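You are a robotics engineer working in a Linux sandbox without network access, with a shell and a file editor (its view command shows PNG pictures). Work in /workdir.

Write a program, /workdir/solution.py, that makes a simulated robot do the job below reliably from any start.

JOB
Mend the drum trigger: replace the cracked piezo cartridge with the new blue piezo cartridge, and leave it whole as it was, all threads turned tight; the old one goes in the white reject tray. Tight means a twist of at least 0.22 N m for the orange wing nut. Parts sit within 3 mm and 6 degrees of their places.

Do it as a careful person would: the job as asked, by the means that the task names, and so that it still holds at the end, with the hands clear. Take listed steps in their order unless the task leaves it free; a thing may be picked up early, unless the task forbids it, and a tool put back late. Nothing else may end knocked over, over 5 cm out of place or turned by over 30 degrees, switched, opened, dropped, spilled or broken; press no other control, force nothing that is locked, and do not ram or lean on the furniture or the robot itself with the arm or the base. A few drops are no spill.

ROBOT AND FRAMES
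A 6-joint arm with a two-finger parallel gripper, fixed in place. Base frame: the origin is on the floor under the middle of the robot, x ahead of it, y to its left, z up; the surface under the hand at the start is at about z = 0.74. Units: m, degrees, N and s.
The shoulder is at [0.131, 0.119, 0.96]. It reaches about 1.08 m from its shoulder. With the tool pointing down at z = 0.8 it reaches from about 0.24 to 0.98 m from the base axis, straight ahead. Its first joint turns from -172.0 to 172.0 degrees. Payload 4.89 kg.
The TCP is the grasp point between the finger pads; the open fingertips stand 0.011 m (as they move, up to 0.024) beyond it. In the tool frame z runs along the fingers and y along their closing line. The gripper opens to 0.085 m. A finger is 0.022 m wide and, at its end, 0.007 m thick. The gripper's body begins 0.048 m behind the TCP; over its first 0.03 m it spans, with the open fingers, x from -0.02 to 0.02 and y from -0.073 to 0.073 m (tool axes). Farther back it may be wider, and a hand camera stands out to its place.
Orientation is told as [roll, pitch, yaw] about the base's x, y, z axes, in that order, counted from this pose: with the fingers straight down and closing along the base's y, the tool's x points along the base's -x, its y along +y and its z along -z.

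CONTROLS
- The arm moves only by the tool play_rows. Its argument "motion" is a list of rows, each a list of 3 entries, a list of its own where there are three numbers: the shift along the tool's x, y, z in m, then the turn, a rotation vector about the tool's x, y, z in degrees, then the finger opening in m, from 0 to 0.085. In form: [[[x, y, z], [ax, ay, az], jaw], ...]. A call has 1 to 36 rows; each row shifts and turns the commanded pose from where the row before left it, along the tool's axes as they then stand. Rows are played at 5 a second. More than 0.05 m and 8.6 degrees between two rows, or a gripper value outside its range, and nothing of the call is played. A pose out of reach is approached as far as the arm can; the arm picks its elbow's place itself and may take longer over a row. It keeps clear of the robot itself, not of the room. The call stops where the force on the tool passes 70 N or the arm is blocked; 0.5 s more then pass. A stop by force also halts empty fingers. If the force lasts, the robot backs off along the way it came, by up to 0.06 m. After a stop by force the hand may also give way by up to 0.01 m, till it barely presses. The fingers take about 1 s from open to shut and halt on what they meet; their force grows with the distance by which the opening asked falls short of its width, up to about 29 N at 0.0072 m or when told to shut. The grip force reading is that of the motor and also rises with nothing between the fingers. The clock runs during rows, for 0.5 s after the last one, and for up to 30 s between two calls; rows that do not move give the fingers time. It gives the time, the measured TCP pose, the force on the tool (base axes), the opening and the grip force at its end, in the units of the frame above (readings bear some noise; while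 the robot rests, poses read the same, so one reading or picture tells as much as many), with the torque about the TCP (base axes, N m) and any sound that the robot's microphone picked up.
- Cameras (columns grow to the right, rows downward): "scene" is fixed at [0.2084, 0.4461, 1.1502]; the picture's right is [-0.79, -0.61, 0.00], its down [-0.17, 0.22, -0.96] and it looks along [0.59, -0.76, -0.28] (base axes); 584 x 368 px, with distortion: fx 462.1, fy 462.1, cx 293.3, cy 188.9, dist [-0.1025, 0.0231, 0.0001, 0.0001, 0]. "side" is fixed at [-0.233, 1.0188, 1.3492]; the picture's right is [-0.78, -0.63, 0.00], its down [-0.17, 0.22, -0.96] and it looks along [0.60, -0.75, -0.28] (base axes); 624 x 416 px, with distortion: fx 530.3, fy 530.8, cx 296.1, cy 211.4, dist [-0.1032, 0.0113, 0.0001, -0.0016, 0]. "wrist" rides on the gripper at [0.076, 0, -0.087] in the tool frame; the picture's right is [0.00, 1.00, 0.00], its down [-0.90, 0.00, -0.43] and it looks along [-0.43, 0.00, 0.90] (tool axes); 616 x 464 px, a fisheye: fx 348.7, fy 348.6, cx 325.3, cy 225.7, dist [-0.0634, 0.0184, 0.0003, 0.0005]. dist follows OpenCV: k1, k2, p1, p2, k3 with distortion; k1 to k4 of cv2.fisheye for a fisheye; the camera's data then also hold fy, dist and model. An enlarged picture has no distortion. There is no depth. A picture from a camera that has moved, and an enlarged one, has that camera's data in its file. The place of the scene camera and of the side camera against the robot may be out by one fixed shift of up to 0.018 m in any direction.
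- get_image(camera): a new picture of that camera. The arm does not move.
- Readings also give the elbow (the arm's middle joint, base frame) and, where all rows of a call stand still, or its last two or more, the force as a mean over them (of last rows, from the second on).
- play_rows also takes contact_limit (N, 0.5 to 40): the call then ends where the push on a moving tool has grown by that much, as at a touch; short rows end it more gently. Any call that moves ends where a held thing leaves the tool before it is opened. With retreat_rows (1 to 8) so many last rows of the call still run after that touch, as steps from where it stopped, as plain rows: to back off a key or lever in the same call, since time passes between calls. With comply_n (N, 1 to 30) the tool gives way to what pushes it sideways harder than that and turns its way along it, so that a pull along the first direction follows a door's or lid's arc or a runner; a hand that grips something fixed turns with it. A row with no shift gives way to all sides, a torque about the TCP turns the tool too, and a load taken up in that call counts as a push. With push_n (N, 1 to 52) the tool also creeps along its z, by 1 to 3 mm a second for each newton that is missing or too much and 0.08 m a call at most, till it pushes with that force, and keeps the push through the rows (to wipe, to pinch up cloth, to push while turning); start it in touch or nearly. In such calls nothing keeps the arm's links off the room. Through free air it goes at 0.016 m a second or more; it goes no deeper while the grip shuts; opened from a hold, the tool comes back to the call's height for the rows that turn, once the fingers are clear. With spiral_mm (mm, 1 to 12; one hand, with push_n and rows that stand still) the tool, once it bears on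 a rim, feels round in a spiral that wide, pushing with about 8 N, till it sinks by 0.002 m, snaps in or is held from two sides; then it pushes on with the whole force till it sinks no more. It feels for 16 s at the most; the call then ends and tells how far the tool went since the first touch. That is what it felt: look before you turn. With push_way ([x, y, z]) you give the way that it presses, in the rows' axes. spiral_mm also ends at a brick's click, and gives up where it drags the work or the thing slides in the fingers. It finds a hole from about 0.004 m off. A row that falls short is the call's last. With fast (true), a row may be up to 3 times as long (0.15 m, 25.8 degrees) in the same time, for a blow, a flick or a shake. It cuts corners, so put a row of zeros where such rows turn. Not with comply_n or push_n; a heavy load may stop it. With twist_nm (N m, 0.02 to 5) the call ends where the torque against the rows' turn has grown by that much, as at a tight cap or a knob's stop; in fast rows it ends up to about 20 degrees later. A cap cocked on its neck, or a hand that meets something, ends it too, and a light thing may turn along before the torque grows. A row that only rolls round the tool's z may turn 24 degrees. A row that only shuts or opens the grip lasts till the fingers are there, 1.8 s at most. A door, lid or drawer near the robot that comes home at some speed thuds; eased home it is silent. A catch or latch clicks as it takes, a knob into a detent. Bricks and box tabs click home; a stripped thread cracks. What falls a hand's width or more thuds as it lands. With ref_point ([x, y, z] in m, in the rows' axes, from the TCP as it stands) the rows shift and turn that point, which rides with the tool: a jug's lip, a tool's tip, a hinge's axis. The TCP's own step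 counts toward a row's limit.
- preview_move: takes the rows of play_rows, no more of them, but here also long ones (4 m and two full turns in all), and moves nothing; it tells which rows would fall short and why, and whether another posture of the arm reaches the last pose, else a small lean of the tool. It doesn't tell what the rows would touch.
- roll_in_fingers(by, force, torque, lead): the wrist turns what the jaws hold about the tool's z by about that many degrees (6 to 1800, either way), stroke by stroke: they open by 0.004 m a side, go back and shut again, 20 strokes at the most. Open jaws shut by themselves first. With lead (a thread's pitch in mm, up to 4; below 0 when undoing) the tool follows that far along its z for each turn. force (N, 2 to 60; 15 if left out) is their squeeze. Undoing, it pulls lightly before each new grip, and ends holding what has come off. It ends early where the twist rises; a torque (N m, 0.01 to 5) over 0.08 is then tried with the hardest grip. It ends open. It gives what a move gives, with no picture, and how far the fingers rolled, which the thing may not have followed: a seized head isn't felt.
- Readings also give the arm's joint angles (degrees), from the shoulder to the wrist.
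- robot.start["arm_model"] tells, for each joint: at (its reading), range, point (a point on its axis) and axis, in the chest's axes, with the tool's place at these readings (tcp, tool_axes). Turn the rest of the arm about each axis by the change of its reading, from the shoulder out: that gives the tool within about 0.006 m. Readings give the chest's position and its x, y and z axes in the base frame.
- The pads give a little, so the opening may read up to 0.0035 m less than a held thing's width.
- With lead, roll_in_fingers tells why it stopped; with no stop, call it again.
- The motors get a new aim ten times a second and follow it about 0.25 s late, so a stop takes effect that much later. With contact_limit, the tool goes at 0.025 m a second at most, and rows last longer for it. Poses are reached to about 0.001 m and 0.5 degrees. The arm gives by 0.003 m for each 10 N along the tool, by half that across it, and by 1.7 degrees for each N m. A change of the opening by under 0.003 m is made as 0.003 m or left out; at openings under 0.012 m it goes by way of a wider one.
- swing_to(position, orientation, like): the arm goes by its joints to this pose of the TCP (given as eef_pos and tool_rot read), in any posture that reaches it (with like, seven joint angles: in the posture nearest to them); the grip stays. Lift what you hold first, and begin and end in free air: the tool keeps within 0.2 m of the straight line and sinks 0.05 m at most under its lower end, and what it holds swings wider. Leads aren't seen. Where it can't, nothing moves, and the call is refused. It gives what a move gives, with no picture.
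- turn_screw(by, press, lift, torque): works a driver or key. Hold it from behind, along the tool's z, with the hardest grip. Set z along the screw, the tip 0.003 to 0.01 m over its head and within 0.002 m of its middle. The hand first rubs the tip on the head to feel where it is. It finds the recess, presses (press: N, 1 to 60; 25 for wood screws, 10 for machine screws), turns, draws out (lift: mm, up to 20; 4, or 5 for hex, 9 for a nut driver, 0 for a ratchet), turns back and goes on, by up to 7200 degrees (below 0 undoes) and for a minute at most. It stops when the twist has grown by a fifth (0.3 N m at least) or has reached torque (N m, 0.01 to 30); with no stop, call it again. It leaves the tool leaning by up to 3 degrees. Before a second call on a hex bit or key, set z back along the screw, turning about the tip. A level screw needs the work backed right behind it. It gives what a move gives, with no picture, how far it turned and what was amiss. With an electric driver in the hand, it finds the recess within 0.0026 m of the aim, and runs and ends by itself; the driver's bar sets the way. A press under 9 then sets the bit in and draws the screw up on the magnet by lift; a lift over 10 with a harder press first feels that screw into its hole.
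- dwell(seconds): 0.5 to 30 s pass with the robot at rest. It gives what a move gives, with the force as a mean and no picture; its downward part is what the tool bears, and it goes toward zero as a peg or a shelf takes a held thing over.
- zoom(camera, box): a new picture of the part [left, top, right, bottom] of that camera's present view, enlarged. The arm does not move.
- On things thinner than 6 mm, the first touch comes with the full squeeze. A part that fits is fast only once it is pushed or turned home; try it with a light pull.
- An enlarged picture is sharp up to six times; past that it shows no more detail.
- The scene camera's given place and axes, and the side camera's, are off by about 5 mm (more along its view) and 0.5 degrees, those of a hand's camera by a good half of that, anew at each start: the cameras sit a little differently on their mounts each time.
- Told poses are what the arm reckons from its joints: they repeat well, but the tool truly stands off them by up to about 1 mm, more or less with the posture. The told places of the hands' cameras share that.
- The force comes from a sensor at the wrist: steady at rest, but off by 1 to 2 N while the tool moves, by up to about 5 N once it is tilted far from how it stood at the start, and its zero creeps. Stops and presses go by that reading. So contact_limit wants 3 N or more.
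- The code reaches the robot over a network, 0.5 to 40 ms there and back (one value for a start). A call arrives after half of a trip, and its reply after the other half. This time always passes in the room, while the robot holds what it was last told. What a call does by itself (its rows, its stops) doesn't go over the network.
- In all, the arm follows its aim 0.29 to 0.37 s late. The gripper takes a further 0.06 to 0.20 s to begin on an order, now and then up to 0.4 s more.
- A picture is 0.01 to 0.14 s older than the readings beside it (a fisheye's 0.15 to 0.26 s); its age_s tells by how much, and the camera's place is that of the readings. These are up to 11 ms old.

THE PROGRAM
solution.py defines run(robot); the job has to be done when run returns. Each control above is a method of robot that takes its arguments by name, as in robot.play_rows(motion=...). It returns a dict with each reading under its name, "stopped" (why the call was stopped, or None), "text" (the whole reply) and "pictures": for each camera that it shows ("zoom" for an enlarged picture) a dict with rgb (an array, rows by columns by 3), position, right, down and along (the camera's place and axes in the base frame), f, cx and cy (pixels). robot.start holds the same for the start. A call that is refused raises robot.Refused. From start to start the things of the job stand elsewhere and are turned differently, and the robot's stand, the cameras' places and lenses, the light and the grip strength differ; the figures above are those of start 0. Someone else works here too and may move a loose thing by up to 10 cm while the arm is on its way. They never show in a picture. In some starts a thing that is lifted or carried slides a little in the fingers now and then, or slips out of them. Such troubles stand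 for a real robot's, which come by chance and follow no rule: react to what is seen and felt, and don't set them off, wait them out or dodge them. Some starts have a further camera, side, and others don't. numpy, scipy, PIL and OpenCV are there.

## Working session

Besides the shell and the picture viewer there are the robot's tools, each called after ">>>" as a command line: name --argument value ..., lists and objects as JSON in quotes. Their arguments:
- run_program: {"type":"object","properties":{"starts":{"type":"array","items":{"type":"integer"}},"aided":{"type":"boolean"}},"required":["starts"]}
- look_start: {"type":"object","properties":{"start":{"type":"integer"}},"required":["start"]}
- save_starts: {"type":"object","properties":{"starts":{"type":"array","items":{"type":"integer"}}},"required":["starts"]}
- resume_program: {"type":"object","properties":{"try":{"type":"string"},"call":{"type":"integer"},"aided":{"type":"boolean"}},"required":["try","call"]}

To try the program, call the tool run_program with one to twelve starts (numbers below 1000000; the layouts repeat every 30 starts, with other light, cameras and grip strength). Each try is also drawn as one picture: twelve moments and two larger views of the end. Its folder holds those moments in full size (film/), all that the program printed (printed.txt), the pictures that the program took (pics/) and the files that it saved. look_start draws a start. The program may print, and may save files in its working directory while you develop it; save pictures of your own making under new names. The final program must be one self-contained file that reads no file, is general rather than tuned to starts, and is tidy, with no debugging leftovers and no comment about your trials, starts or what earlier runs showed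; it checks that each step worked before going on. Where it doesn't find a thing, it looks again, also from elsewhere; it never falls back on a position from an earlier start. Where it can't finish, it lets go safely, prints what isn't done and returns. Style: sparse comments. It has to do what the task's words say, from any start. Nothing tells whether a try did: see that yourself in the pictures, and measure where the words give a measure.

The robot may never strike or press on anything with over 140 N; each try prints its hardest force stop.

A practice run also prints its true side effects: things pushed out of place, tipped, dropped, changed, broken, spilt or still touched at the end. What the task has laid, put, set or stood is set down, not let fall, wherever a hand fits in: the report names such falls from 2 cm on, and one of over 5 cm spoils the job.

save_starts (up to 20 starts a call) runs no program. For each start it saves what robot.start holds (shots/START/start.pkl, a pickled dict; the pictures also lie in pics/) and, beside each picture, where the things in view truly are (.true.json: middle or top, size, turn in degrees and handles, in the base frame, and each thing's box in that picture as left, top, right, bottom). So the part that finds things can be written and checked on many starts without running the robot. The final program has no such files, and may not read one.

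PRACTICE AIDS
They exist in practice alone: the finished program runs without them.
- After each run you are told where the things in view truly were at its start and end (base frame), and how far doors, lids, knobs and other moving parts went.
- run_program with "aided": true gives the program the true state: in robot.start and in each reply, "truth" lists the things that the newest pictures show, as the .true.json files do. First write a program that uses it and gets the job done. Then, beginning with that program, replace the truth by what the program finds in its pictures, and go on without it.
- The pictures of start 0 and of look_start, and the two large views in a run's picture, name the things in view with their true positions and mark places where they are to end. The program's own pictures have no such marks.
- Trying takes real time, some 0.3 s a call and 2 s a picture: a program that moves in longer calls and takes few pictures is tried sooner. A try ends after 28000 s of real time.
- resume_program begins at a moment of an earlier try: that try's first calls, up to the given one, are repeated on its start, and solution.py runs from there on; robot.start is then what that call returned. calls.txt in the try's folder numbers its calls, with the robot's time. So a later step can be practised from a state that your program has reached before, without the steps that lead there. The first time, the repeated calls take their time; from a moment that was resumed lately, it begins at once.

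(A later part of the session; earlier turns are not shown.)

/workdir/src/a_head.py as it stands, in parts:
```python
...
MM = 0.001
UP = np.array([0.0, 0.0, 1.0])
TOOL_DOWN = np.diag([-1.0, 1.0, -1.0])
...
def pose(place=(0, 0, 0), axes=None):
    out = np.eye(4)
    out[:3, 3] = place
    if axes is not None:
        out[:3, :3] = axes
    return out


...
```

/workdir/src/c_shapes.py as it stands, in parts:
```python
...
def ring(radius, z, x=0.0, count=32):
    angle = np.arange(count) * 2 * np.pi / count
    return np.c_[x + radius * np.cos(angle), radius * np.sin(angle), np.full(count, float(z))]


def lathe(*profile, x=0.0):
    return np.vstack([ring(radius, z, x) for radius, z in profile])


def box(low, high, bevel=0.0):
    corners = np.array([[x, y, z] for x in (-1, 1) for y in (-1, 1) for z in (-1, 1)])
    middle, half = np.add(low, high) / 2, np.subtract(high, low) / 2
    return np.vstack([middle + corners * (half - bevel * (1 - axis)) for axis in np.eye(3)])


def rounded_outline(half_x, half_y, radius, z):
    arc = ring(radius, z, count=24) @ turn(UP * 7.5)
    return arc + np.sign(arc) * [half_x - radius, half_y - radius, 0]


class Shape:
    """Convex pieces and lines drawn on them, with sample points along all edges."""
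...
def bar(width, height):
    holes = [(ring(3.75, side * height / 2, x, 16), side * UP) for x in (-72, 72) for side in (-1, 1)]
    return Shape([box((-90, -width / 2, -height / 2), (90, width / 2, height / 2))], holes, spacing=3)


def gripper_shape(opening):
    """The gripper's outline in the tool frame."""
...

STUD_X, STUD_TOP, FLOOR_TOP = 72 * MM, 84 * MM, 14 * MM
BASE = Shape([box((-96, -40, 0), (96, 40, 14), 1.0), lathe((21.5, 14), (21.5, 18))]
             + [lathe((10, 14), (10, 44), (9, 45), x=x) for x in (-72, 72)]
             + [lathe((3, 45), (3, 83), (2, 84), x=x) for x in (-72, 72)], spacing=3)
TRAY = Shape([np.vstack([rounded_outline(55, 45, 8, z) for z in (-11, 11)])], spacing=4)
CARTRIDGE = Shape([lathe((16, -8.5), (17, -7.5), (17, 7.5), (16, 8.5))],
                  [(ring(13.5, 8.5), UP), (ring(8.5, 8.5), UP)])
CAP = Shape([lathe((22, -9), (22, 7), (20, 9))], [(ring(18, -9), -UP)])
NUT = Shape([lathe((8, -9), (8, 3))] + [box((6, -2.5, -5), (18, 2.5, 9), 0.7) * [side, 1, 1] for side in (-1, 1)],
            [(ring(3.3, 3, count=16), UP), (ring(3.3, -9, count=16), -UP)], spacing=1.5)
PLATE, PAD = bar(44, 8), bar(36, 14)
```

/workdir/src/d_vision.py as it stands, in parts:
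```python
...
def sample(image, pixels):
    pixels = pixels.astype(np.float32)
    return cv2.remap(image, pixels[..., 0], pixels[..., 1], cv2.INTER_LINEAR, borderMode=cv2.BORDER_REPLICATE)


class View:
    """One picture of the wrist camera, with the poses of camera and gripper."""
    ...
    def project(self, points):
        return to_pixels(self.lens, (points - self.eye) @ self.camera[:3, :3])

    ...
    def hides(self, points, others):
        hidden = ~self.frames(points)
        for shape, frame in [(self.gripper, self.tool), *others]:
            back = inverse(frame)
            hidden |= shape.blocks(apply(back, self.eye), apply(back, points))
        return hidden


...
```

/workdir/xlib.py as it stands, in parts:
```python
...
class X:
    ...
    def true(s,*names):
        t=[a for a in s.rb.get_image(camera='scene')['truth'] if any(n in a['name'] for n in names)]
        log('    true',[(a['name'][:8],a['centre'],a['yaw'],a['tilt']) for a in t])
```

```bash
cd /workdir; for f in dev.py t1.py aided.py mont.py; do echo "#### $f"; cat $f; done; ls runs; ls shots/0; cat shots/0/pics/*wrist*.true.json | head -150
```

```text
#### dev.py
import glob,pickle,time
exec(''.join(open(f).read() for f in sorted(glob.glob('/workdir/src/[a-z]_*.py'))))
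np.set_printoptions(precision=2,suppress=True,linewidth=160)
def draw(view,items,others=(),reach=0.5e-3,scale=1):
    im=cv2.resize(view.lens['rgb'][...,::-1].copy(),None,fx=scale,fy=scale,interpolation=cv2.INTER_CUBIC)
    for i,(sh,fr) in enumerate(items):
        p,t,n=visible_edges(view,sh,fr,list(others)+items[:i]+items[i+1:]);o=edge_offsets(view,p,t,n,reach)
        for uv,oo in zip(view.project(p),o):
            cv2.circle(im,tuple(int(c) for c in ((uv+.5)*scale-.5)*16),16,(0,255,0) if abs(oo)<.2e-3 else (255,0,0) if abs(oo)<.4e-3 else (255,0,255),-1,cv2.LINE_AA,4)
    return im
def sheet(ims,cols,out,cw=None):
    if cw: ims=[cv2.resize(a,(cw,a.shape[0]*cw//a.shape[1]),interpolation=cv2.INTER_AREA) for a in ims]
    W=max(a.shape[1] for a in ims);rows=[]
    for i in range(0,len(ims),cols):
        r=ims[i:i+cols];H=max(a.shape[0] for a in r)
        rows.append(np.hstack([np.pad(a,((0,H-a.shape[0]),(0,W-a.shape[1]),(0,0))) for a in r]+[np.zeros((H,W,3),np.uint8)]*(cols-len(r))))
    cv2.imwrite(out,np.vstack(rows))
def ps(f): return '%s tilt %.1f yaw %.1f'%((f[:3,3]*1000).round(1),tilt_of(f),heading(f[:3,0]))
#### t1.py
exec(open('dev.py').read())
D=pickle.load(open('runs/010_start0/D.pkl','rb'))
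def tool(st): return pose(st['eef_pos'],Rotation.from_euler('xyz',st['tool_rot'],degrees=True).as_matrix()@TOOL_DOWN)
G=gripper_shape(.085);V={}
for n,r,st in D[1:]: V.setdefault(n,[]).append(View(r['pictures']['zoom'],np.eye(4),tool(st),G))
t=time.time();B,M,s=fit_mount([(BASE,np.eye(4))],level([.765,-.09,.749],-90),V['base']);print(time.time()-t,ps(B),difference(M,np.eye(4))*np.r_[[57.3]*3,[1e3]*3],s)
for vs in V.values():
    for v in vs: v.camera=v.told@M
for v in V['base']: f,s=fit_edges(BASE,B,[v],prior=(B,belief([.1,.1,9],[9,9,.03])));print(ps(f),s)
O={}
for n,sh,p,y in (('nut',NUT,[.66,-.06,.758],95),('new',CARTRIDGE,[.605,-.114,.7575],0),('cap',CAP,[.63,.081,.758],0),('plate',PLATE,[.721,.14,.753],-90),('pad',PAD,[.801,.139,.756],-90),('tray',TRAY,[.795,-.315,.76],-90)):
    f,s=fit_edges(sh,level(p,y),V[n]);print(n,ps(f),round(s,2));O[n]=(sh,f)
O['ring']=O['stud']=O['base']=(BASE,B)
if __name__=='__main__':
  sheet([draw(V[n][i],[O[n]]) for n,i in (('nut',0),('nut',1),('new',1),('cap',1),('ring',1),('stud',1),('base',3),('tray',1),('pad',1))],3,'v/m.png')
#### aided.py
import numpy as np
from scipy.spatial.transform import Rotation as Rot
R0=np.diag([-1.,1,-1])
def toolR(rpy): return Rot.from_euler('xyz',rpy,degrees=True).as_matrix()@R0
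LOG=open('log.txt','w')
def log(*a): print(*a,file=LOG,flush=True)
class Lost(Exception): pass
def tip(w): return np.interp(w,[0,.016,.03,.04,.05,.065,.085],[.0238,.0239,.0232,.0219,.0206,.0174,.0105])
class A:
    def __init__(s,robot):
        s.rb=robot;s.r=robot.start;s.jaw=0.085;s.sync();s.T={};s.held=None;s.ref=None;s.upd()
    def sync(s): s.P=np.array(s.r['eef_pos']);s.R=toolR(s.r['tool_rot'])
    def upd(s):
        nuts=[t for t in s.r['truth'] if 'nut' in t['name']]
        for t in s.r['truth']:
            n=t['name']
            if 'centre' not in t or abs(t['centre'][2]-.8)>.2 and n not in s.T: continue
            if 'nut' in n:
                k=[m for m in s.T if 'nut' in m]
                n=min(k,key=lambda m:np.linalg.norm(np.subtract(s.T[m]['centre'],t['centre']))) if len(k)==2 else 'nut%d'%len(k)
                if s.held and 'nut' in s.held:
                    o='nut%d'%(1-int(s.held[3]));n=o if np.linalg.norm(np.subtract(s.T[o]['centre'],t['centre']))<.004 else s.held
            if n in s.T and n!=s.held and np.linalg.norm(np.subtract(s.T[n]['centre'],t['centre']))>.004: log('  !!MOVED t',s.r['time'],n,s.T[n]['centre'],'->',t['centre'],t['yaw'],t['tilt'])
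            s.T[n]=t
        if s.held and s.ref is not None:
            rel=s.rel()
            if np.linalg.norm(rel[:3]-s.ref[:3])>1.9 or abs(rel[3]-s.ref[3])>2.5: log('  !!SLID t',s.r['time'],s.held,s.ref.round(1),'->',rel.round(1),'w',s.r['width'],s.T[s.held]['centre']);s.ref=rel
    def rel(s):
        t=s.T[s.held];return np.r_[(np.array(t['centre'])-s.r['eef_pos'])@toolR(s.r['tool_rot'])*1000,t['tilt']]
    def path(s,way,tag='',**k):
        P,R=s.P,s.R;rows=[]
        for p,R1,jaw,step in way:
            rv=Rot.from_matrix(R.T@R1).as_rotvec(degrees=True) if not np.isscalar(R1) else np.array([0,0,R1]);d=p-P
            n=int(max(1,np.ceil(np.linalg.norm(d)/step),np.ceil(np.linalg.norm(rv)/(23 if np.isscalar(R1) else 8))));Pa,Ra=P,R
            for i in range(1,n+1):
                a=np.round(R.T@(Pa+d*i/n-P),4);b=np.round(Rot.from_matrix(R.T@Ra@Rot.from_rotvec(rv*i/n,degrees=True).as_matrix()).as_rotvec(degrees=True),1)
                rows.append([a.tolist(),b.tolist(),jaw]);P=P+R@a;R=R@Rot.from_rotvec(b,degrees=True).as_matrix()
            s.jaw=jaw
        s.r=r=s.rb.play_rows(motion=rows,**k);s.P,s.R=P,R
        if r['stopped']: s.sync()
        ex=[l[:150] for l in r['text'].split('\n') if l!=r['stopped'] and l.split(':')[0] not in ('mean force','time','eef_pos','tool_rot','force','wrist_torque','width','grip_force','joint angles','elbow','chest position','chest axes',"joints allow a turn about the tool's z of")]
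        if tag or ex or (r['stopped'] and 'as was asked' not in r['stopped']): log(tag,'t',r['time'],(np.array(r['eef_pos'])*1000).round(1),'err',((np.array(r['eef_pos'])-P)*1000).round(1),r['tool_rot'],'F',r.get('mean force',r['force']),'w',r['width'],r['grip_force'],(r['stopped'] or '')[:90],*ex)
        s.upd();return r
    def go(s,p,yaw=None,jaw=None,step=.03,still=0,**k):
        p=np.array(p,float);R=s.R if yaw is None else toolR([0,0,yaw] if np.isscalar(yaw) else yaw);jaw=s.jaw if jaw is None else jaw
        return s.path([(p,R,jaw,step)]+[(p,0,jaw,1)]*still,**k)
    def z(s,z,**k): return s.go([s.P[0],s.P[1],z],**k)
    def grip(s,j,**k): return s.go(s.P,jaw=j,**k)
    def c(s,n): return np.array(s.T[n]['centre'])
    def pick(s,n,w,up,yaw=90):
        for i in range(3):
            c=s.c(n);s.go([c[0],c[1],.88],yaw,w+.02);s.rb.get_image(camera='wrist');s.grip(s.jaw)
            if np.linalg.norm(c-s.c(n))<.002: break
        if 'nut' in n or 'pad' in n or 'plate' in n: yaw=(s.T[n]['yaw']-0)%180
        s.go([c[0],c[1],c[2]+.045],yaw);s.z(c[2]+up+tip(w),step=.004,contact_limit=5);s.grip(0,tag='grip '+n);s.held=n;s.ref=s.rel()
    def chk(s):
        if s.r['width']<.01: 
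            s.rb.get_image(camera='wrist');s.rb.get_image(camera='scene');s.grip(.06);log('  !!LOST',s.held,s.T[s.held]);s.held=None;s.z(.88);raise Lost
    def put(s,xy,zc,w,yaw=90,tag='put'):
        s.z(.88,step=.01);s.chk();s.go([*xy,.88],yaw);s.chk();d=s.c(s.held)-s.r['eef_pos'];xy=np.array(xy)-d[:2]
        s.go([*xy,.875]);s.z(.875 if zc>.79 else zc-d[2]+.012);s.chk();s.z(zc-d[2]-.006,step=.003,contact_limit=4,tag=tag+' %s want %.1f'%(s.held,1000*(zc-d[2])));s.chk()
    def rel_(s,w):
        n=s.held;s.ref=None;s.grip(w+.016);s.z(.88,step=.02);s.held=None;log('   left',n,s.T[n]['centre'],s.T[n]['yaw'],s.T[n]['tilt'])
def run(robot):
    a=A(robot);pad,plate,cap,old,new='black rubber pad','strike plate','yellow cushion cap','cracked piezo cartridge','blue piezo cartridge'
    T=a.c(pad);a.go([T[0]-.03,T[1]-.05,1.0],0);robot.get_image(camera='wrist');robot.get_image(camera='scene');a.grip(.085)
    studs=[a.c('nut0')[:2],a.c('nut1')[:2]]
    def move(n,w,up,xy,zc,keep=False):
        for k in range(3):
            try:
                if not a.held:
                    if a.T[n]['tilt']>40: log('cannot',a.T[n]);raise SystemExit
                    a.pick(n,w,up,0 if a.T[n]['tilt']>10 else 90)
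                a.put(xy() if callable(xy) else xy,zc,w)
                if not keep: a.rel_(w)
                return
            except Lost: pass
    try:
        for i in (0,1):
            n='nut%d'%i;a.pick(n,.016,-.0065);a.ref=None
            for k in range(7):
                P=a.P;way=[]
                for j in range(2): way+=[(P,0,.048,1),(P,180,.048,1),(P,0,0,1),(P+[0,0,.0005],-180,0,1)];P=P+[0,0,.0005]
                a.path(way)
            a.ref=a.rel();move(n,.016,-.0065,T[:2]+[-.085,.09+.05*i],.758)
        move(pad,.036,-.0045,T[:2]+[.04,.23],.756);move(plate,.044,-.003,T[:2]+[-.04,.25],.753);move(cap,.044,-.005,T[:2]+[-.12,.22],.758)
        if old not in a.T: robot.get_image(camera='scene');a.grip(a.jaw)
        move(old,.034,-.002,lambda:a.c('white reject tray')[:2],.7615)
        if a.T[new]['tilt']>10: move(new,.034,-.002,T[:2]+[-.09,-.05],.7575)
        B=lambda:a.c('trigger base')[:2]
        move(new,.034,-.002,B,.7715);move(cap,.044,-.005,B,.784);move(plate,.044,-.003,B,.798);move(pad,.036,-.0045,B,.809)
        for i in (0,1):
            n='nut%d'%i;move(n,.016,-.0065,studs[i],.831,True);a.ref=None;a.z(a.P[2]-.001)
            a.path([(a.P-[0,0,.0005],180,0,1)],tag='first')
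            for k in range(16):
                P=a.P;a.path([(P,0,.048,1),(P,-180,.048,1),(P,0,0,1),(P-[0,0,.0005],180,0,1)],tag='in%d'%k if k>9 else '')
                if k>9: log('    Tz',a.r['wrist_torque'][2],a.T[n]['centre'],a.T[n]['yaw'])
                if a.r['wrist_torque'][2]>.25: break
            a.rel_(.032)
    except SystemExit: pass
#### mont.py
import sys,cv2,numpy as np
# mont.py out cols cellw files...
out,cols,cw=sys.argv[1],int(sys.argv[2]),int(sys.argv[3]);ims=[]
for f in sys.argv[4:]:
    im=cv2.imread(f);h=int(im.shape[0]*cw/im.shape[1]);im=cv2.resize(im,(cw,h),interpolation=cv2.INTER_AREA)
    p=f.split('/');cv2.putText(im,(p[1][:14]+' ' if len(p)>2 else '')+p[-1][:-4],(4,14),0,0.45,(0,255,255),1);ims.append(im)
rows=[]
for i in range(0,len(ims),cols):
    r=ims[i:i+cols];H=max(a.shape[0] for a in r)
    r=[np.pad(a,((0,H-a.shape[0]),(0,0),(0,0))) for a in r]+[np.zeros((H,cw,3),np.uint8)]*(cols-len(r));rows.append(np.hstack(r))
cv2.imwrite(out,np.vstack(rows))
002_start0
003_start0
004_start0
005_start0
006_start0
007_start0
008_start1
008_start2
009_start3
009_start4
009_start5
009_start6
009_start7
009_start8
010_start0
pics
start.pkl
{"time_s": 0.0, "things": [{"name": "blue piezo cartridge", "centre": [0.605, -0.114, 0.757], "size": [0.034, 0.034, 0.017], "yaw": 25.0, "tilt": 0, "foot_top_z": [0.749, 0.766], "box": [354, 120, 381, 147]}, {"name": "yellow cushion cap", "centre": [0.765, -0.09, 0.784], "size": [0.044, 0.044, 0.018], "yaw": -90.0, "tilt": 0, "foot_top_z": [0.775, 0.793], "box": [367, 235, 394, 243]}, {"name": "strike plate", "centre": [0.765, -0.09, 0.798], "size": [0.18, 0.044, 0.008], "yaw": -90.0, "tilt": 0, "foot_top_z": [0.794, 0.802], "box": [316, 242, 448, 247]}, {"name": "black rubber pad", "centre": [0.765, -0.09, 0.809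], "size": [0.18, 0.036, 0.014], "yaw": -90.0, "tilt": 0, "foot_top_z": [0.802, 0.816], "box": [316, 246, 451, 277]}, {"name": "orange wing nut", "centre": [0.765, -0.018, 0.825], "size": [0.036, 0.016, 0.018], "yaw": -90.0, "tilt": 0, "foot_top_z": [0.816, 0.834], "box": [424, 258, 452, 274]}, {"name": "orange wing nut", "centre": [0.766, -0.162, 0.825], "size": [0.036, 0.016, 0.018], "yaw": -90.0, "tilt": 0, "foot_top_z": [0.816, 0.834], "box": [314, 260, 344, 275]}, {"name": "cracked piezo cartridge", "centre": [0.765, -0.09, 0.771], "size": [0.034, 0.034, 0.017], "yaw": -90.0, "tilt": 0, "foot_top_z": [0.763, 0.78]}, {"name": "scrap", "top": [0.795, -0.315, 0.753], "size": [0.104, 0.084], "yaw": -90.0}, {"name": "trigger base", "centre": [0.765, -0.09, 0.791], "size": [0.192, 0.08, 0.084], "yaw": -90.0, "tilt": 0, "foot_top_z": [0.749, 0.833], "box": [311, 216, 445, 274]}, {"name": "repair board", "centre": [0.735, -0.09, 0.744], "size": [0.7, 0.3, 0.009], "yaw": -90.0, "tilt": 0, "foot_top_z": [0.74, 0.749], "box": [137, 128, 586, 297]}, {"name": "white reject tray", "centre": [0.795, -0.315, 0.76], "size": [0.11, 0.09, 0.022], "yaw": -90.0, "tilt": 0, "foot_top_z": [0.749, 0.771], "box": [189, 232, 266, 289]}]}
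```

```bash
cd /workdir; ls shots/0/pics; python3 mont.py v/m.png 4 480 shots/{0,1,2,3,4,5,6,7,8,9,10,11}/pics/*wrist.png; python3 t1.py >/dev/null; cp v/m.png v/m2.png;  python3 mont.py v/m.png 4 480 shots/{0,1,2,3,4,5,6,7,8,9,10,11}/pics/*wrist.png
```

```text
000_scene.json
000_scene.png
000_scene.true.json
000_side.json
000_side.png
000_side.true.json
000_wrist.json
000_wrist.png
000_wrist.true.json
```

View /workdir/v/m.png

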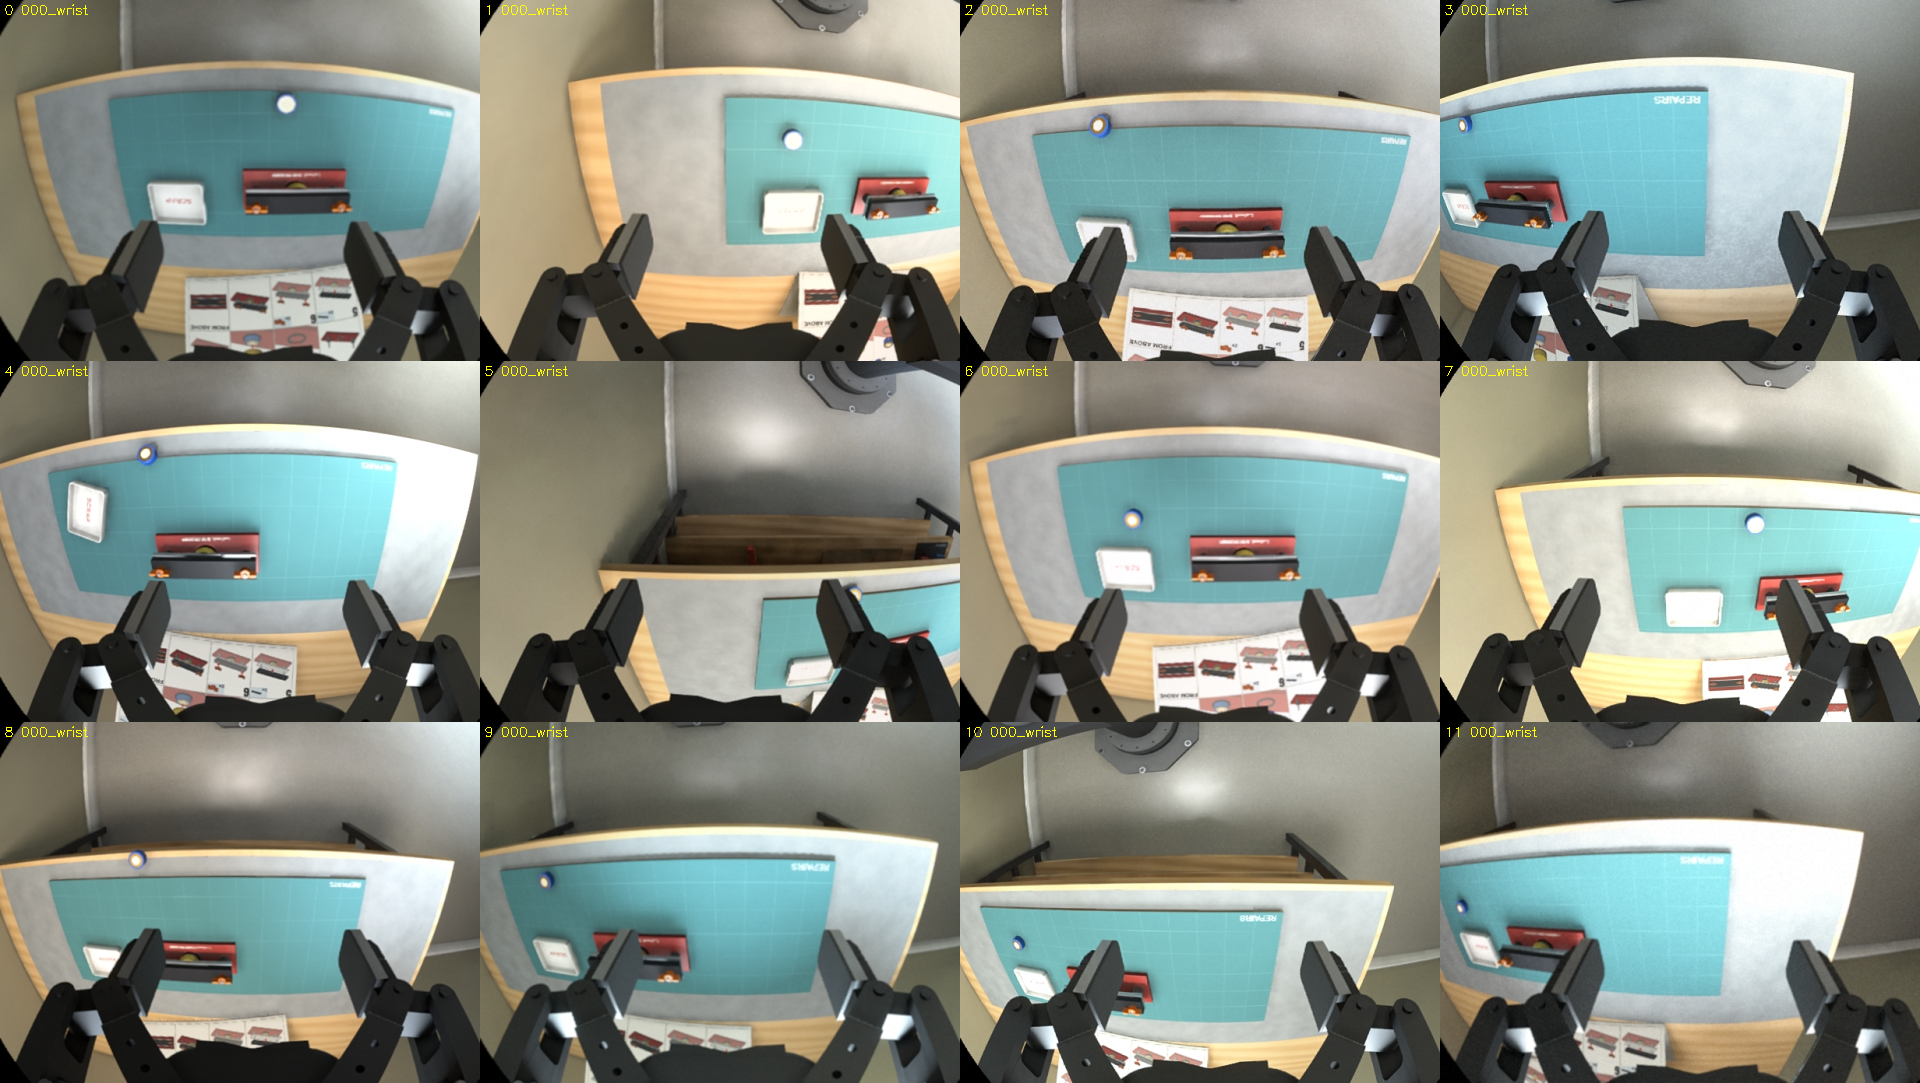

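View /workdir/v/m2.png

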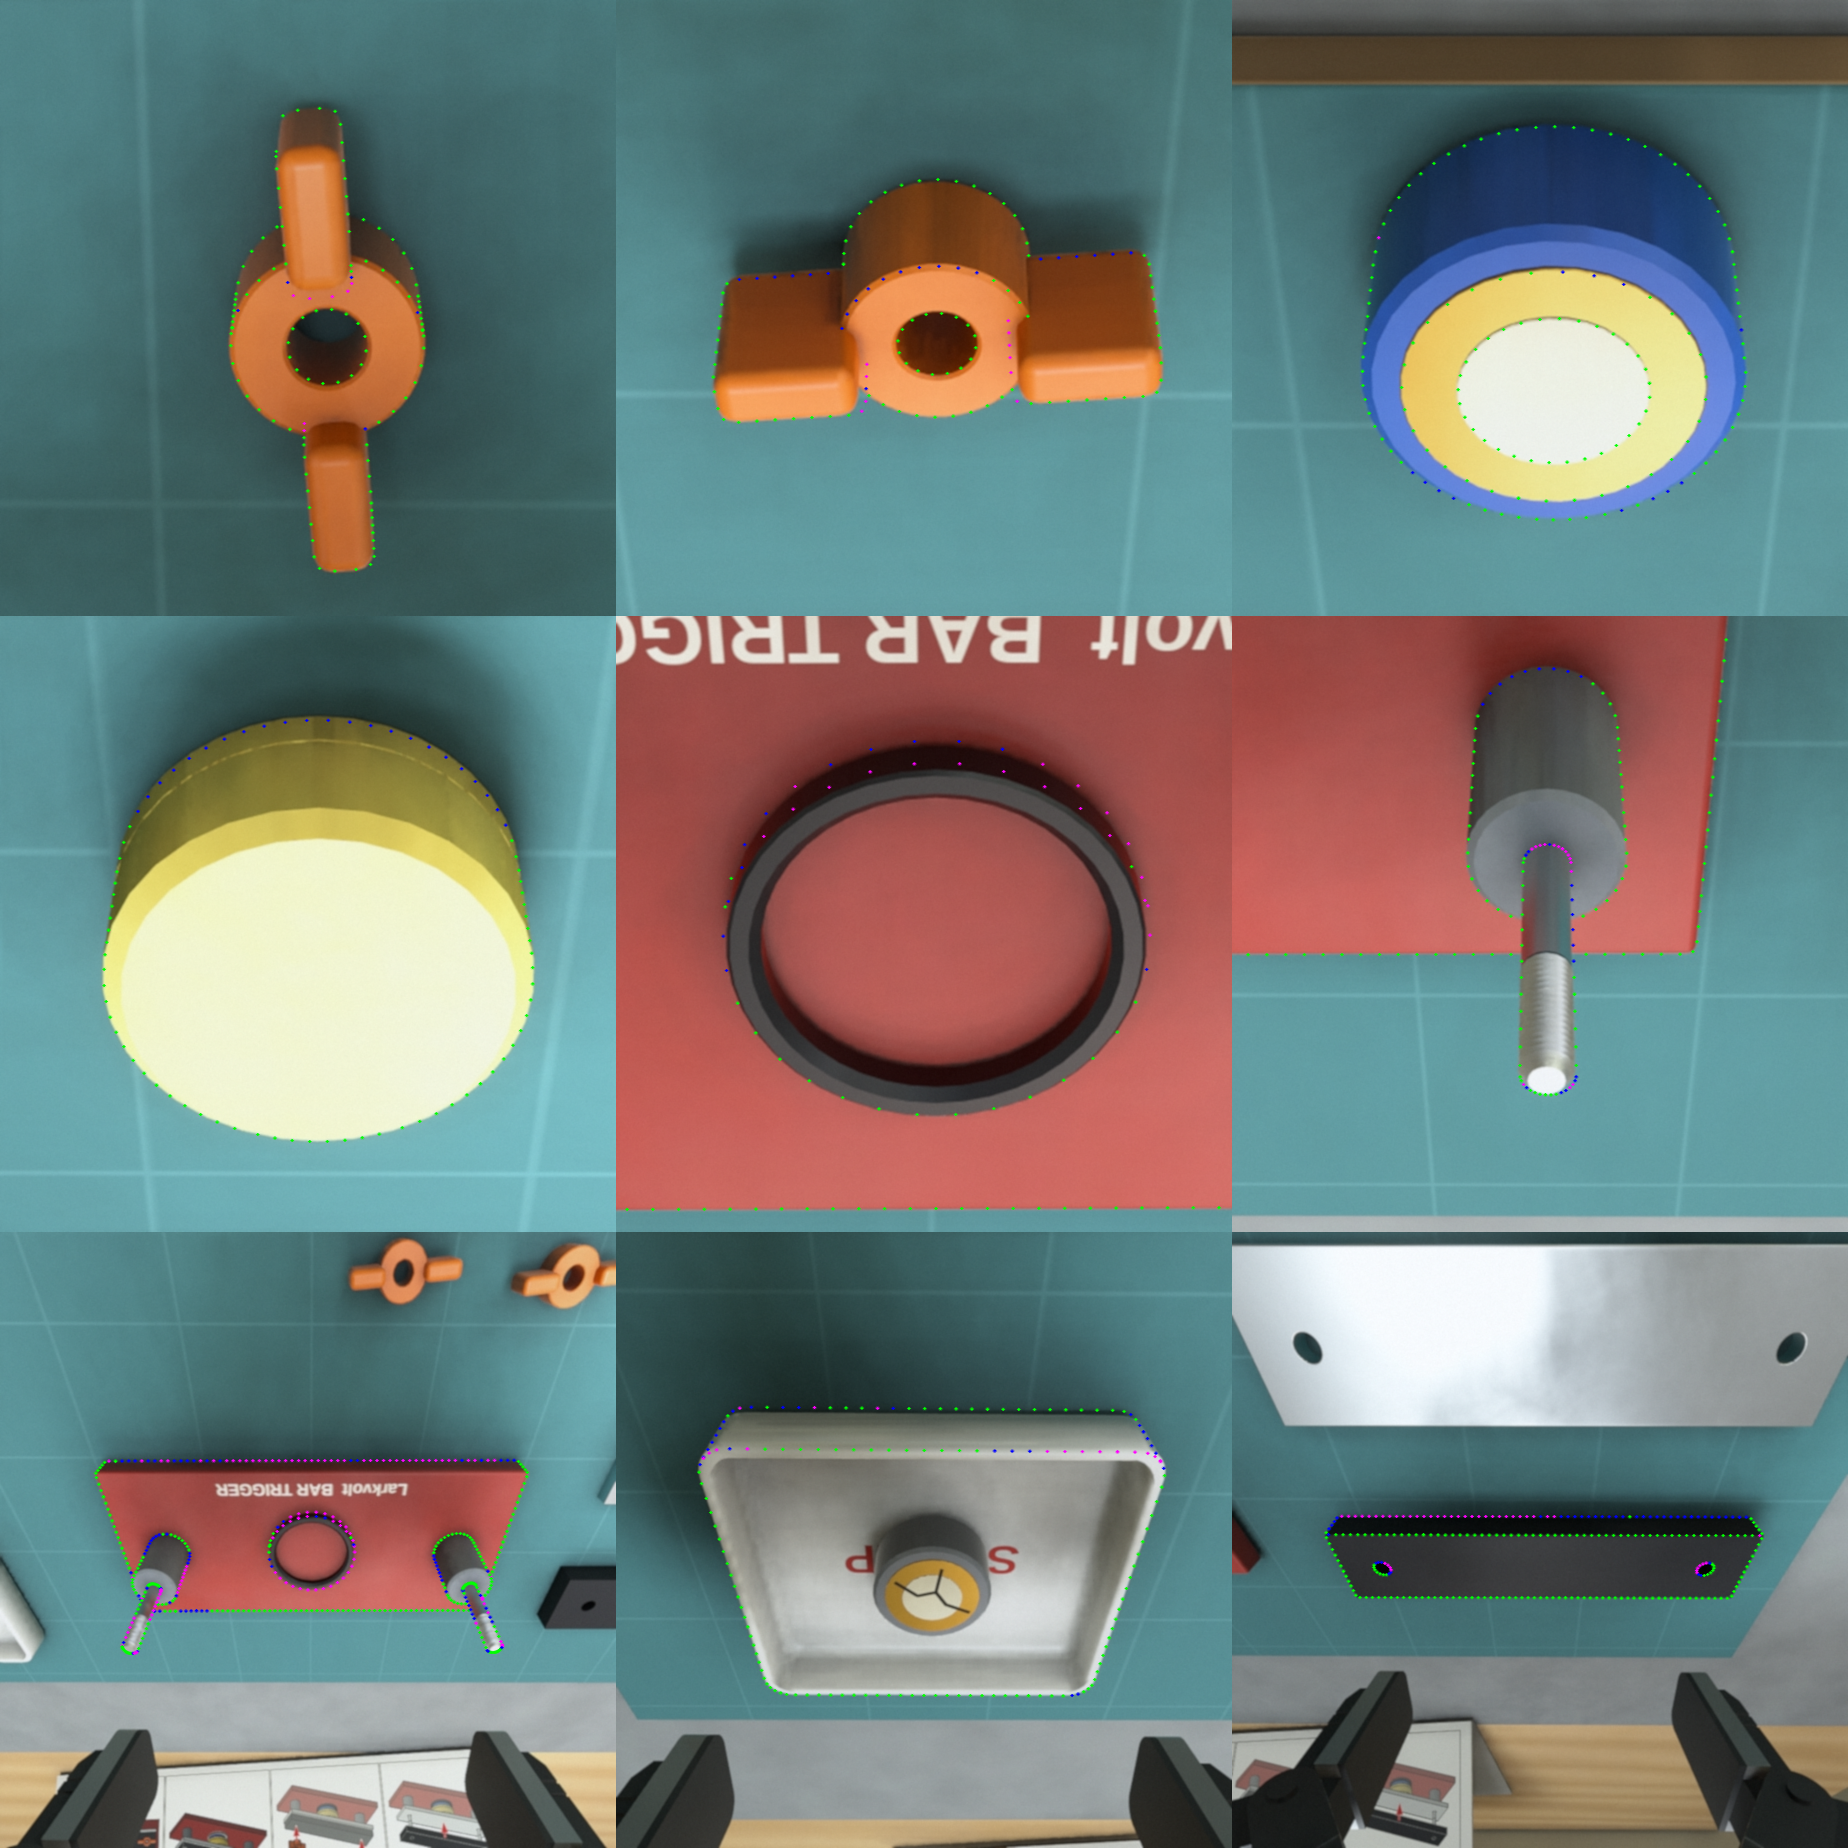

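```bash
cd /workdir; python3 - <<'E'
import re
s=open('src/c_shapes.py').read()
i=s.index('STUD_X, STUD_TOP')
s=s[:i]+'''STUD_X, STUD_TOP, FLOOR_TOP = 72 * MM, 84 * MM, 14 * MM
BASE = Shape([box((-96, -40, 0), (96, 40, 14), 1.0), lathe((21.1, 14), (21.1, 18.2))]
             + [lathe((10, 14), (10, 45), x=x) for x in (-72, 72)]
             + [lathe((2.9, 45), (2.9, 83), (2, 84), x=x) for x in (-72, 72)], spacing=3)
TRAY = Shape([box((-53, -43, -11), (53, 43, -7))]
             + [box((-51, 42, -9), (51, 45, 11)) * [1, side, 1] for side in (-1, 1)]
             + [box((52, -41, -9), (55, 41, 11)) * [side, 1, 1] for side in (-1, 1)], spacing=4)
CARTRIDGE = Shape([lathe((16, -8.5), (17, -7.5), (17, 7.5), (16, 8.5))],
                  [(ring(13.5, 8.8), UP), (ring(8.5, 8.9), UP)])
CAP = Shape([lathe((22, -9), (22, 7.2), (20, 9.2))], [(ring(18, -9), -UP)])
NUT = Shape([lathe((8, -9), (8, 2.6))] + [box((6.7, -2.5, -6), (18, 2.5, 8.8), 0.9) * [side, 1, 1] for side in (-1, 1)],
            [(ring(3.4, 2.6, count=16), UP), (ring(3.4, -9, count=16), -UP)], spacing=1.5)
PLATE, PAD = bar(44, 8), bar(36, 14)


'''
s=re.sub(r'def rounded_outline.*?\n\n\n','',s,flags=re.S)
open('src/c_shapes.py','w').write(s)
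E
cat > t3.py <<'E'
exec(open('dev.py').read())
import json
G=gripper_shape(.085)
def tool(st): return pose(st['eef_pos'],Rotation.from_euler('xyz',st['tool_rot'],degrees=True).as_matrix()@TOOL_DOWN)
for k in range(20):
    st=pickle.load(open(f'shots/{k}/start.pkl','rb'));v=View(st['pictures']['wrist'],np.eye(4),tool(st),G)
    T={}
    for f in glob.glob(f'shots/{k}/pics/*.true.json'):
        for t in json.load(open(f))['things']: T[t['name']]=t
    c=np.array(T['trigger base']['centre']);out=[]
    def col(p):
        p=np.array([p],float)
        if v.hides(p,[])[0]: return '     -     '
        rgb=sample(v.rgb,v.project(p)[None]);h=cv2.cvtColor(rgb/255,cv2.COLOR_RGB2HSV)[0,0];return '%3.0f %.2f %.1f'%tuple(h)
    b=np.array(T['blue piezo cartridge']['centre'])
    print('%2d'%k,'teal',col([c[0]-.09,c[1]+.1,.749]),'red',col([c[0]-.028,c[1]+.05,.763]),'pad',col([c[0],c[1],.816]),'mat',col([c[0]+.14,c[1]+.1,.74]),'tray',col(np.add(T['white reject tray']['centre'],[.02,.02,-.007])),'z',st['eef_pos'],st['tool_rot'][2],st['chest position'])
E
python3 t3.py; ls runs/009_start3 runs/009_start3/film; cat runs/009_start3/printed.txt | tail -5
```

```text
 0 teal 186 0.41 0.6 red   2 0.54 0.6 pad 218 0.08 0.2 mat 192 0.05 0.6 tray 163 0.02 0.9 z [0.6013, -0.1659, 1.1168] 0.1 [-0.0001, -0.0001, 0.9603]
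runs/009_start3:
calls.txt
film
film.png
log.txt
pics
printed.txt
solution.py

runs/009_start3/film:
00_0s.png
01_24s.png
02_58s.png
03_92s.png
04_121s.png
05_155s.png
06_179s.png
07_212s.png
08_252s.png
09_289s.png
10_339s.png
11_366s.pngTraceback (most recent call last):
  File "/workdir/t3.py", line 10, in <module>
    c=np.array(T['trigger base']['centre']);out=[]
               ~^^^^^^^^^^^^^^^^
KeyError: 'trigger base'
```

```bash
cd /workdir; sed -i "s/c=np.array(T\['trigger base'\]\['centre'\])/c=np.array(T['black rubber pad']['centre'])/" t3.py; python3 t3.py; python3 -c "
import pickle
st=pickle.load(open('shots/0/start.pkl','rb'));print(st.keys());print(st['arm_model']);print({k:v for k,v in st['pictures']['wrist'].items() if k!='rgb'})"
```

```text
 0 teal 186 0.41 0.6 red   2 0.54 0.6 pad 218 0.08 0.2 mat 192 0.05 0.6 tray 163 0.02 0.9 z [0.6013, -0.1659, 1.1168] 0.1 [-0.0001, -0.0001, 0.9603]
 1 teal 174 0.28 1.0 red   5 0.62 0.8 pad 214 0.03 0.5 mat  38 0.07 1.0 tray  60 0.03 1.0 z [0.4457, -0.3731, 1.0922] 0.0 [-0.0, 0.0001, 0.9601]
 2 teal 184 0.35 0.7 red   3 0.59 0.8 pad 283 0.05 0.3 mat 159 0.03 0.8 tray      -      z [0.5606, -0.0112, 1.0548] 0.0 [0.0001, 0.0001, 0.9599]
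dict_keys(['stopped', 'text', 'time', 'eef_pos', 'tool_rot', 'force', 'wrist_torque', 'width', 'grip_force', 'joint angles', 'elbow', 'chest position', 'chest axes', 'pictures', 'arm_model'])
{'at': [-30.74, 7.98, 0.0, 85.25, 93.21, 90.05, -30.79], 'range': [[-170.0, 170.0], [-95.0, 112.0], [0.0, 0.0], [2.0, 164.0], [-66.0, 273.0], [-170.0, 170.0], [-175.0, 175.0]], 'point': [[0.06, 0.0, 0.0], [0.1305, 0.1186, 0.0], [0.1305, 0.1186, 0.0], [0.1143, -0.0242, 0.4209], [0.4507, -0.2242, 0.3988], [0.5156, -0.1151, 0.3988], [0.6015, -0.1663, 0.2987]], 'axis': [[0.0, 0.0, 1.0], [0.5112, 0.8595, 0.0], [0.0, 0.0, 0.0], [0.5112, 0.8595, 0.0], [-0.5112, -0.8595, 0.0], [-0.8595, 0.5112, 0.0004], [-0.0008, -0.0006, -1.0]], 'slides': [False, False, False, False, False, False, False], 'tcp': [0.6013, -0.1663, 0.1567], 'tool_axes': [[-1.0, -0.0008, 0.0008], [-0.0008, 1.0, -0.0006], [-0.0008, -0.0006, -1.0]]}
{'position': array([ 0.5256, -0.166 ,  1.2033]), 'right': array([-0.001 ,  1.    , -0.0012]), 'down': array([0.9027, 0.0014, 0.4301]), 'along': array([ 4.301e-01, -7.000e-04, -9.027e-01]), 'f': 348.7, 'cx': 325.3, 'cy': 225.7, 'fy': 348.6, 'dist': array([-0.0634,  0.0184,  0.0003,  0.0005]), 'model': 'fisheye', 'age_s': 0.221}Traceback (most recent call last):
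  File "/workdir/t3.py", line 16, in <module>
    print('%2d'%k,'teal',col([c[0]-.09,c[1]+.1,.749]),'red',col([c[0]-.028,c[1]+.05,.763]),'pad',col([c[0],c[1],.816]),'mat',col([c[0]+.14,c[1]+.1,.74]),'tray',col(np.add(T['white reject tray']['centre'],[.02,.02,-.007])),'z',st['eef_pos'],st['tool_rot'][2],st['chest position'])
                                                                                                                                                                           ~^^^^^^^^^^^^^^^^^^^^^
KeyError: 'white reject tray'
```

View /workdir/runs/009_start3/film.png

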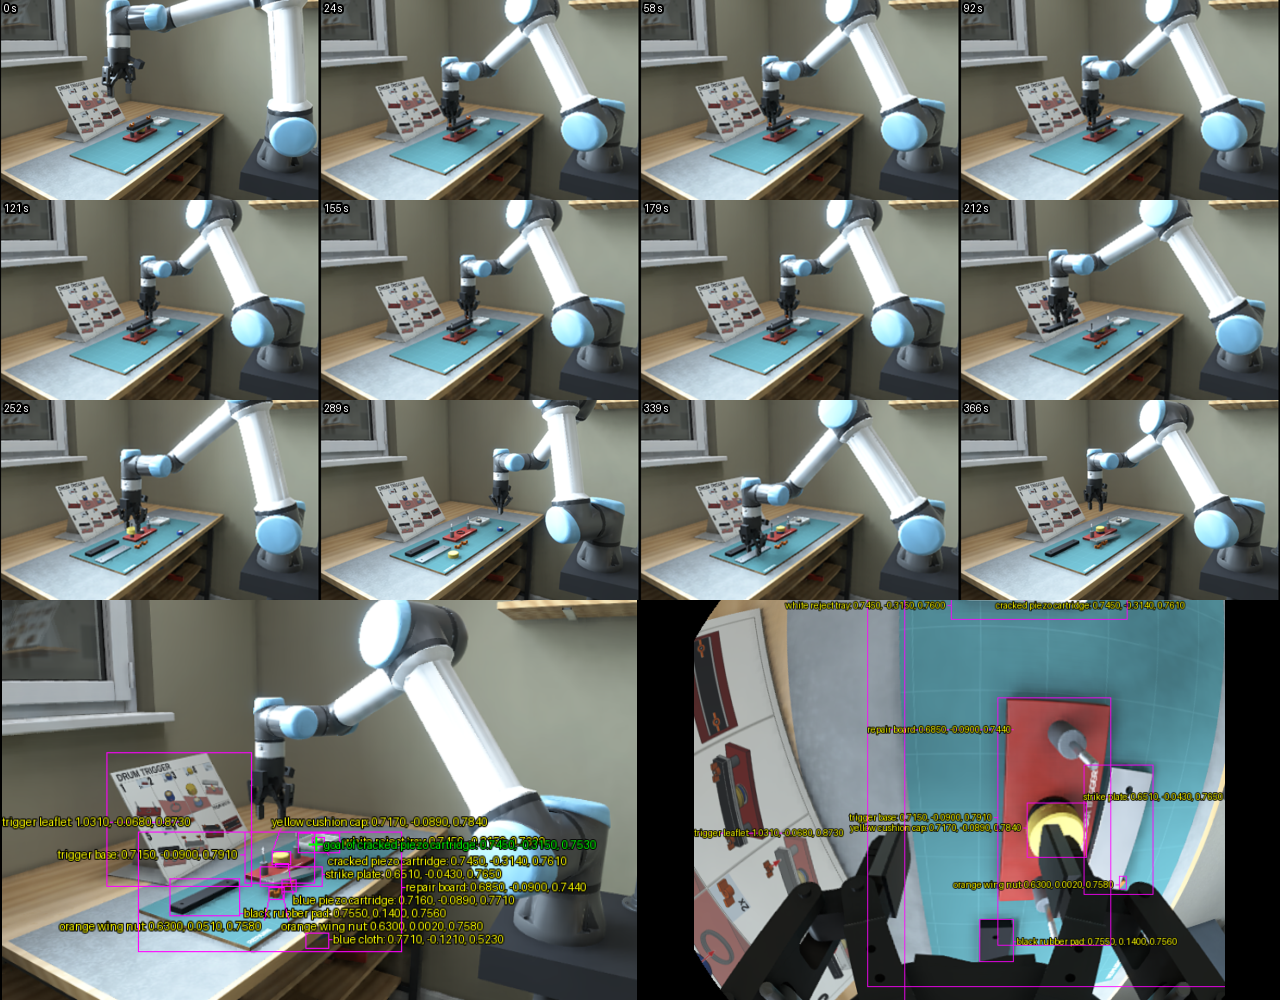

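```bash
cd /workdir; python3 - <<'E'
s=open('t3.py').read()
s=s.replace("T['white reject tray']['centre']","T.get('white reject tray',{'centre':[9,9,9]})['centre']").replace("c=np.array(T['black rubber pad']['centre'])","c=np.array(T.get('black rubber pad',{'centre':[9,9,9]})['centre'])").replace("b=np.array(T['blue piezo cartridge']['centre'])","").replace(",st['tool_rot'][2],st['chest position']",",st['arm_model']['point'][1]")
open('t3.py','w').write(s)
E
python3 t3.py; cat > t4.py <<'E'
exec(open('dev.py').read())
import json,re
fs=sorted(glob.glob('runs/007_start0/pics/*wrist.png'));print(len(fs),fs[:3])
print(open(fs[3][:-4]+'.json').read()[:600])
print(open('runs/007_start0/calls.txt').read()[:600])
E
python3 t4.py; ls runs/00[3-7]_start0/*.pkl
```

```text
 0 teal 186 0.41 0.6 red   2 0.54 0.6 pad 218 0.08 0.2 mat 192 0.05 0.6 tray 163 0.02 0.9 z [0.6013, -0.1659, 1.1168] [0.1305, 0.1186, 0.0]
 1 teal 174 0.28 1.0 red   5 0.62 0.8 pad 214 0.03 0.5 mat  38 0.07 1.0 tray  60 0.03 1.0 z [0.4457, -0.3731, 1.0922] [0.1777, 0.072, 0.0]
 2 teal 184 0.35 0.7 red   3 0.59 0.8 pad 283 0.05 0.3 mat 159 0.03 0.8 tray      -      z [0.5606, -0.0112, 1.0548] [0.0999, 0.1321, 0.0]
 3 teal 189 0.44 0.8 red   1 0.58 0.4 pad 216 0.19 0.3 mat      -      tray      -      z [0.5611, 0.2382, 1.0369] [0.0326, 0.1352, 0.0]
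 4 teal 186 0.39 0.9 red   1 0.46 0.6 pad 213 0.09 0.4 mat 192 0.04 0.7 tray      -      z [0.6025, 0.1461, 1.1028] [0.057, 0.138, 0.0]
 5 teal      -      red      -      pad      -      mat      -      tray      -      z [0.3662, -0.4926, 1.0258] [0.1909, 0.0438, 0.0]
 6 teal 184 0.35 0.8 red   3 0.53 0.8 pad 312 0.04 0.4 mat 175 0.03 0.8 tray 314 0.01 1.0 z [0.5526, -0.0952, 1.106] [0.1214, 0.1236, 0.0]
 7 teal 179 0.33 1.0 red   5 0.65 1.0 pad      -      mat      -      tray  43 0.00 1.0 z [0.4603, -0.3197, 1.0965] [0.1713, 0.0815, 0.0]
 8 teal 178 0.34 0.6 red   7 0.51 0.3 pad 173 0.18 0.3 mat  43 0.07 0.7 tray      -      z [0.5291, 0.0382, 1.1132] [0.0885, 0.135, 0.0]
 9 teal 185 0.42 0.7 red   3 0.58 0.4 pad      -      mat 113 0.03 0.6 tray      -      z [0.5289, 0.1386, 1.0646] [0.0587, 0.138, 0.0]
10 teal 180 0.35 0.8 red      -      pad      -      mat 134 0.03 0.8 tray      -      z [0.3414, 0.2889, 1.0672] [-0.0012, 0.1237, 0.0]
11 teal 185 0.39 0.9 red   2 0.61 0.5 pad      -      mat 189 0.05 0.8 tray      -      z [0.4461, 0.2538, 1.0572] [0.0209, 0.1323, 0.0]
12 teal 190 0.44 1.0 red 352 0.34 0.6 pad 205 0.23 0.6 mat 199 0.13 0.9 tray      -      z [0.5597, 0.0313, 1.0167] [0.0886, 0.135, 0.0]
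13 teal 190 0.44 0.8 red 359 0.47 0.6 pad 209 0.19 0.4 mat 181 0.07 0.4 tray 115 0.02 0.9 z [0.6077, -0.1861, 1.1118] [0.1335, 0.1168, 0.0]
14 teal 190 0.41 0.9 red 359 0.50 0.6 pad 212 0.18 0.6 mat 206 0.07 0.9 tray 192 0.00 1.0 z [0.5072, -0.1052, 1.0312] [0.1295, 0.1192, 0.0]
15 teal 190 0.41 0.8 red   3 0.62 0.7 pad      -      mat      -      tray      -      z [0.4204, 0.2479, 1.0556] [0.0204, 0.1322, 0.0]
16 teal 189 0.38 0.6 red   2 0.55 0.5 pad 288 0.05 0.2 mat 352 0.04 0.5 tray      -      z [0.4744, 0.2714, 1.1105] [0.0184, 0.1316, 0.0]
17 teal      -      red   3 0.61 0.7 pad      -      mat      -      tray      -      z [0.4594, -0.2221, 1.0354] [0.1594, 0.0957, 0.0]
18 teal 192 0.48 0.7 red      -      pad      -      mat 200 0.16 0.6 tray      -      z [0.3958, 0.2192, 1.0997] [0.0274, 0.1341, 0.0]
19 teal 193 0.47 0.8 red 356 0.45 0.5 pad 215 0.21 0.3 mat 209 0.12 0.7 tray      -      z [0.5562, 0.0662, 1.1164] [0.079, 0.1367, 0.0]
14 ['runs/007_start0/pics/000_wrist.png', 'runs/007_start0/pics/104_wrist.png', 'runs/007_start0/pics/109_wrist.png']
{"position": [0.7652, -0.1651, 0.967], "right": [-1.0, -0.0017, -0.0018], "down": [-0.0023, 0.905, 0.4253], "along": [0.0009, 0.4253, -0.905], "f": 348.7, "cx": 325.3, "cy": 225.7, "fy": 348.6, "dist": [-0.0634, 0.0184, 0.0003, 0.0005], "model": "fisheye", "age_s": 0.208}
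1 3.1 s play_rows
2 5.8 s play_rows
3 10.8 s play_rows
4 12.7 s play_rows
5 18.0 s play_rows
6 19.9 s play_rows
7 24.9 s play_rows
8 26.8 s play_rows
9 31.9 s play_rows
10 33.8 s play_rows
11 38.9 s play_rows
12 40.8 s play_rows
13 45.9 s play_rows
14 47.6 s play_rows
15 52.6 s play_rows
16 54.5 s play_rows
17 59.6 s play_rows
18 61.5 s play_rows
19 66.5 s play_rows
20 68.4 s play_rows
21 73.5 s play_rows
22 75.4 s play_rows
23 80.7 s play_rows
24 82.5 s play_rows
25 87.8 s play_rows
26 89.5 s play_rows
27 91.5 s play_rows
28 91.6 s zoom
29 93.1 s play_rows
30 94.5 s play_rows
31 97.1 s play_rls: cannot access 'runs/00[3-7]_start0/*.pkl': No such file or directory
```

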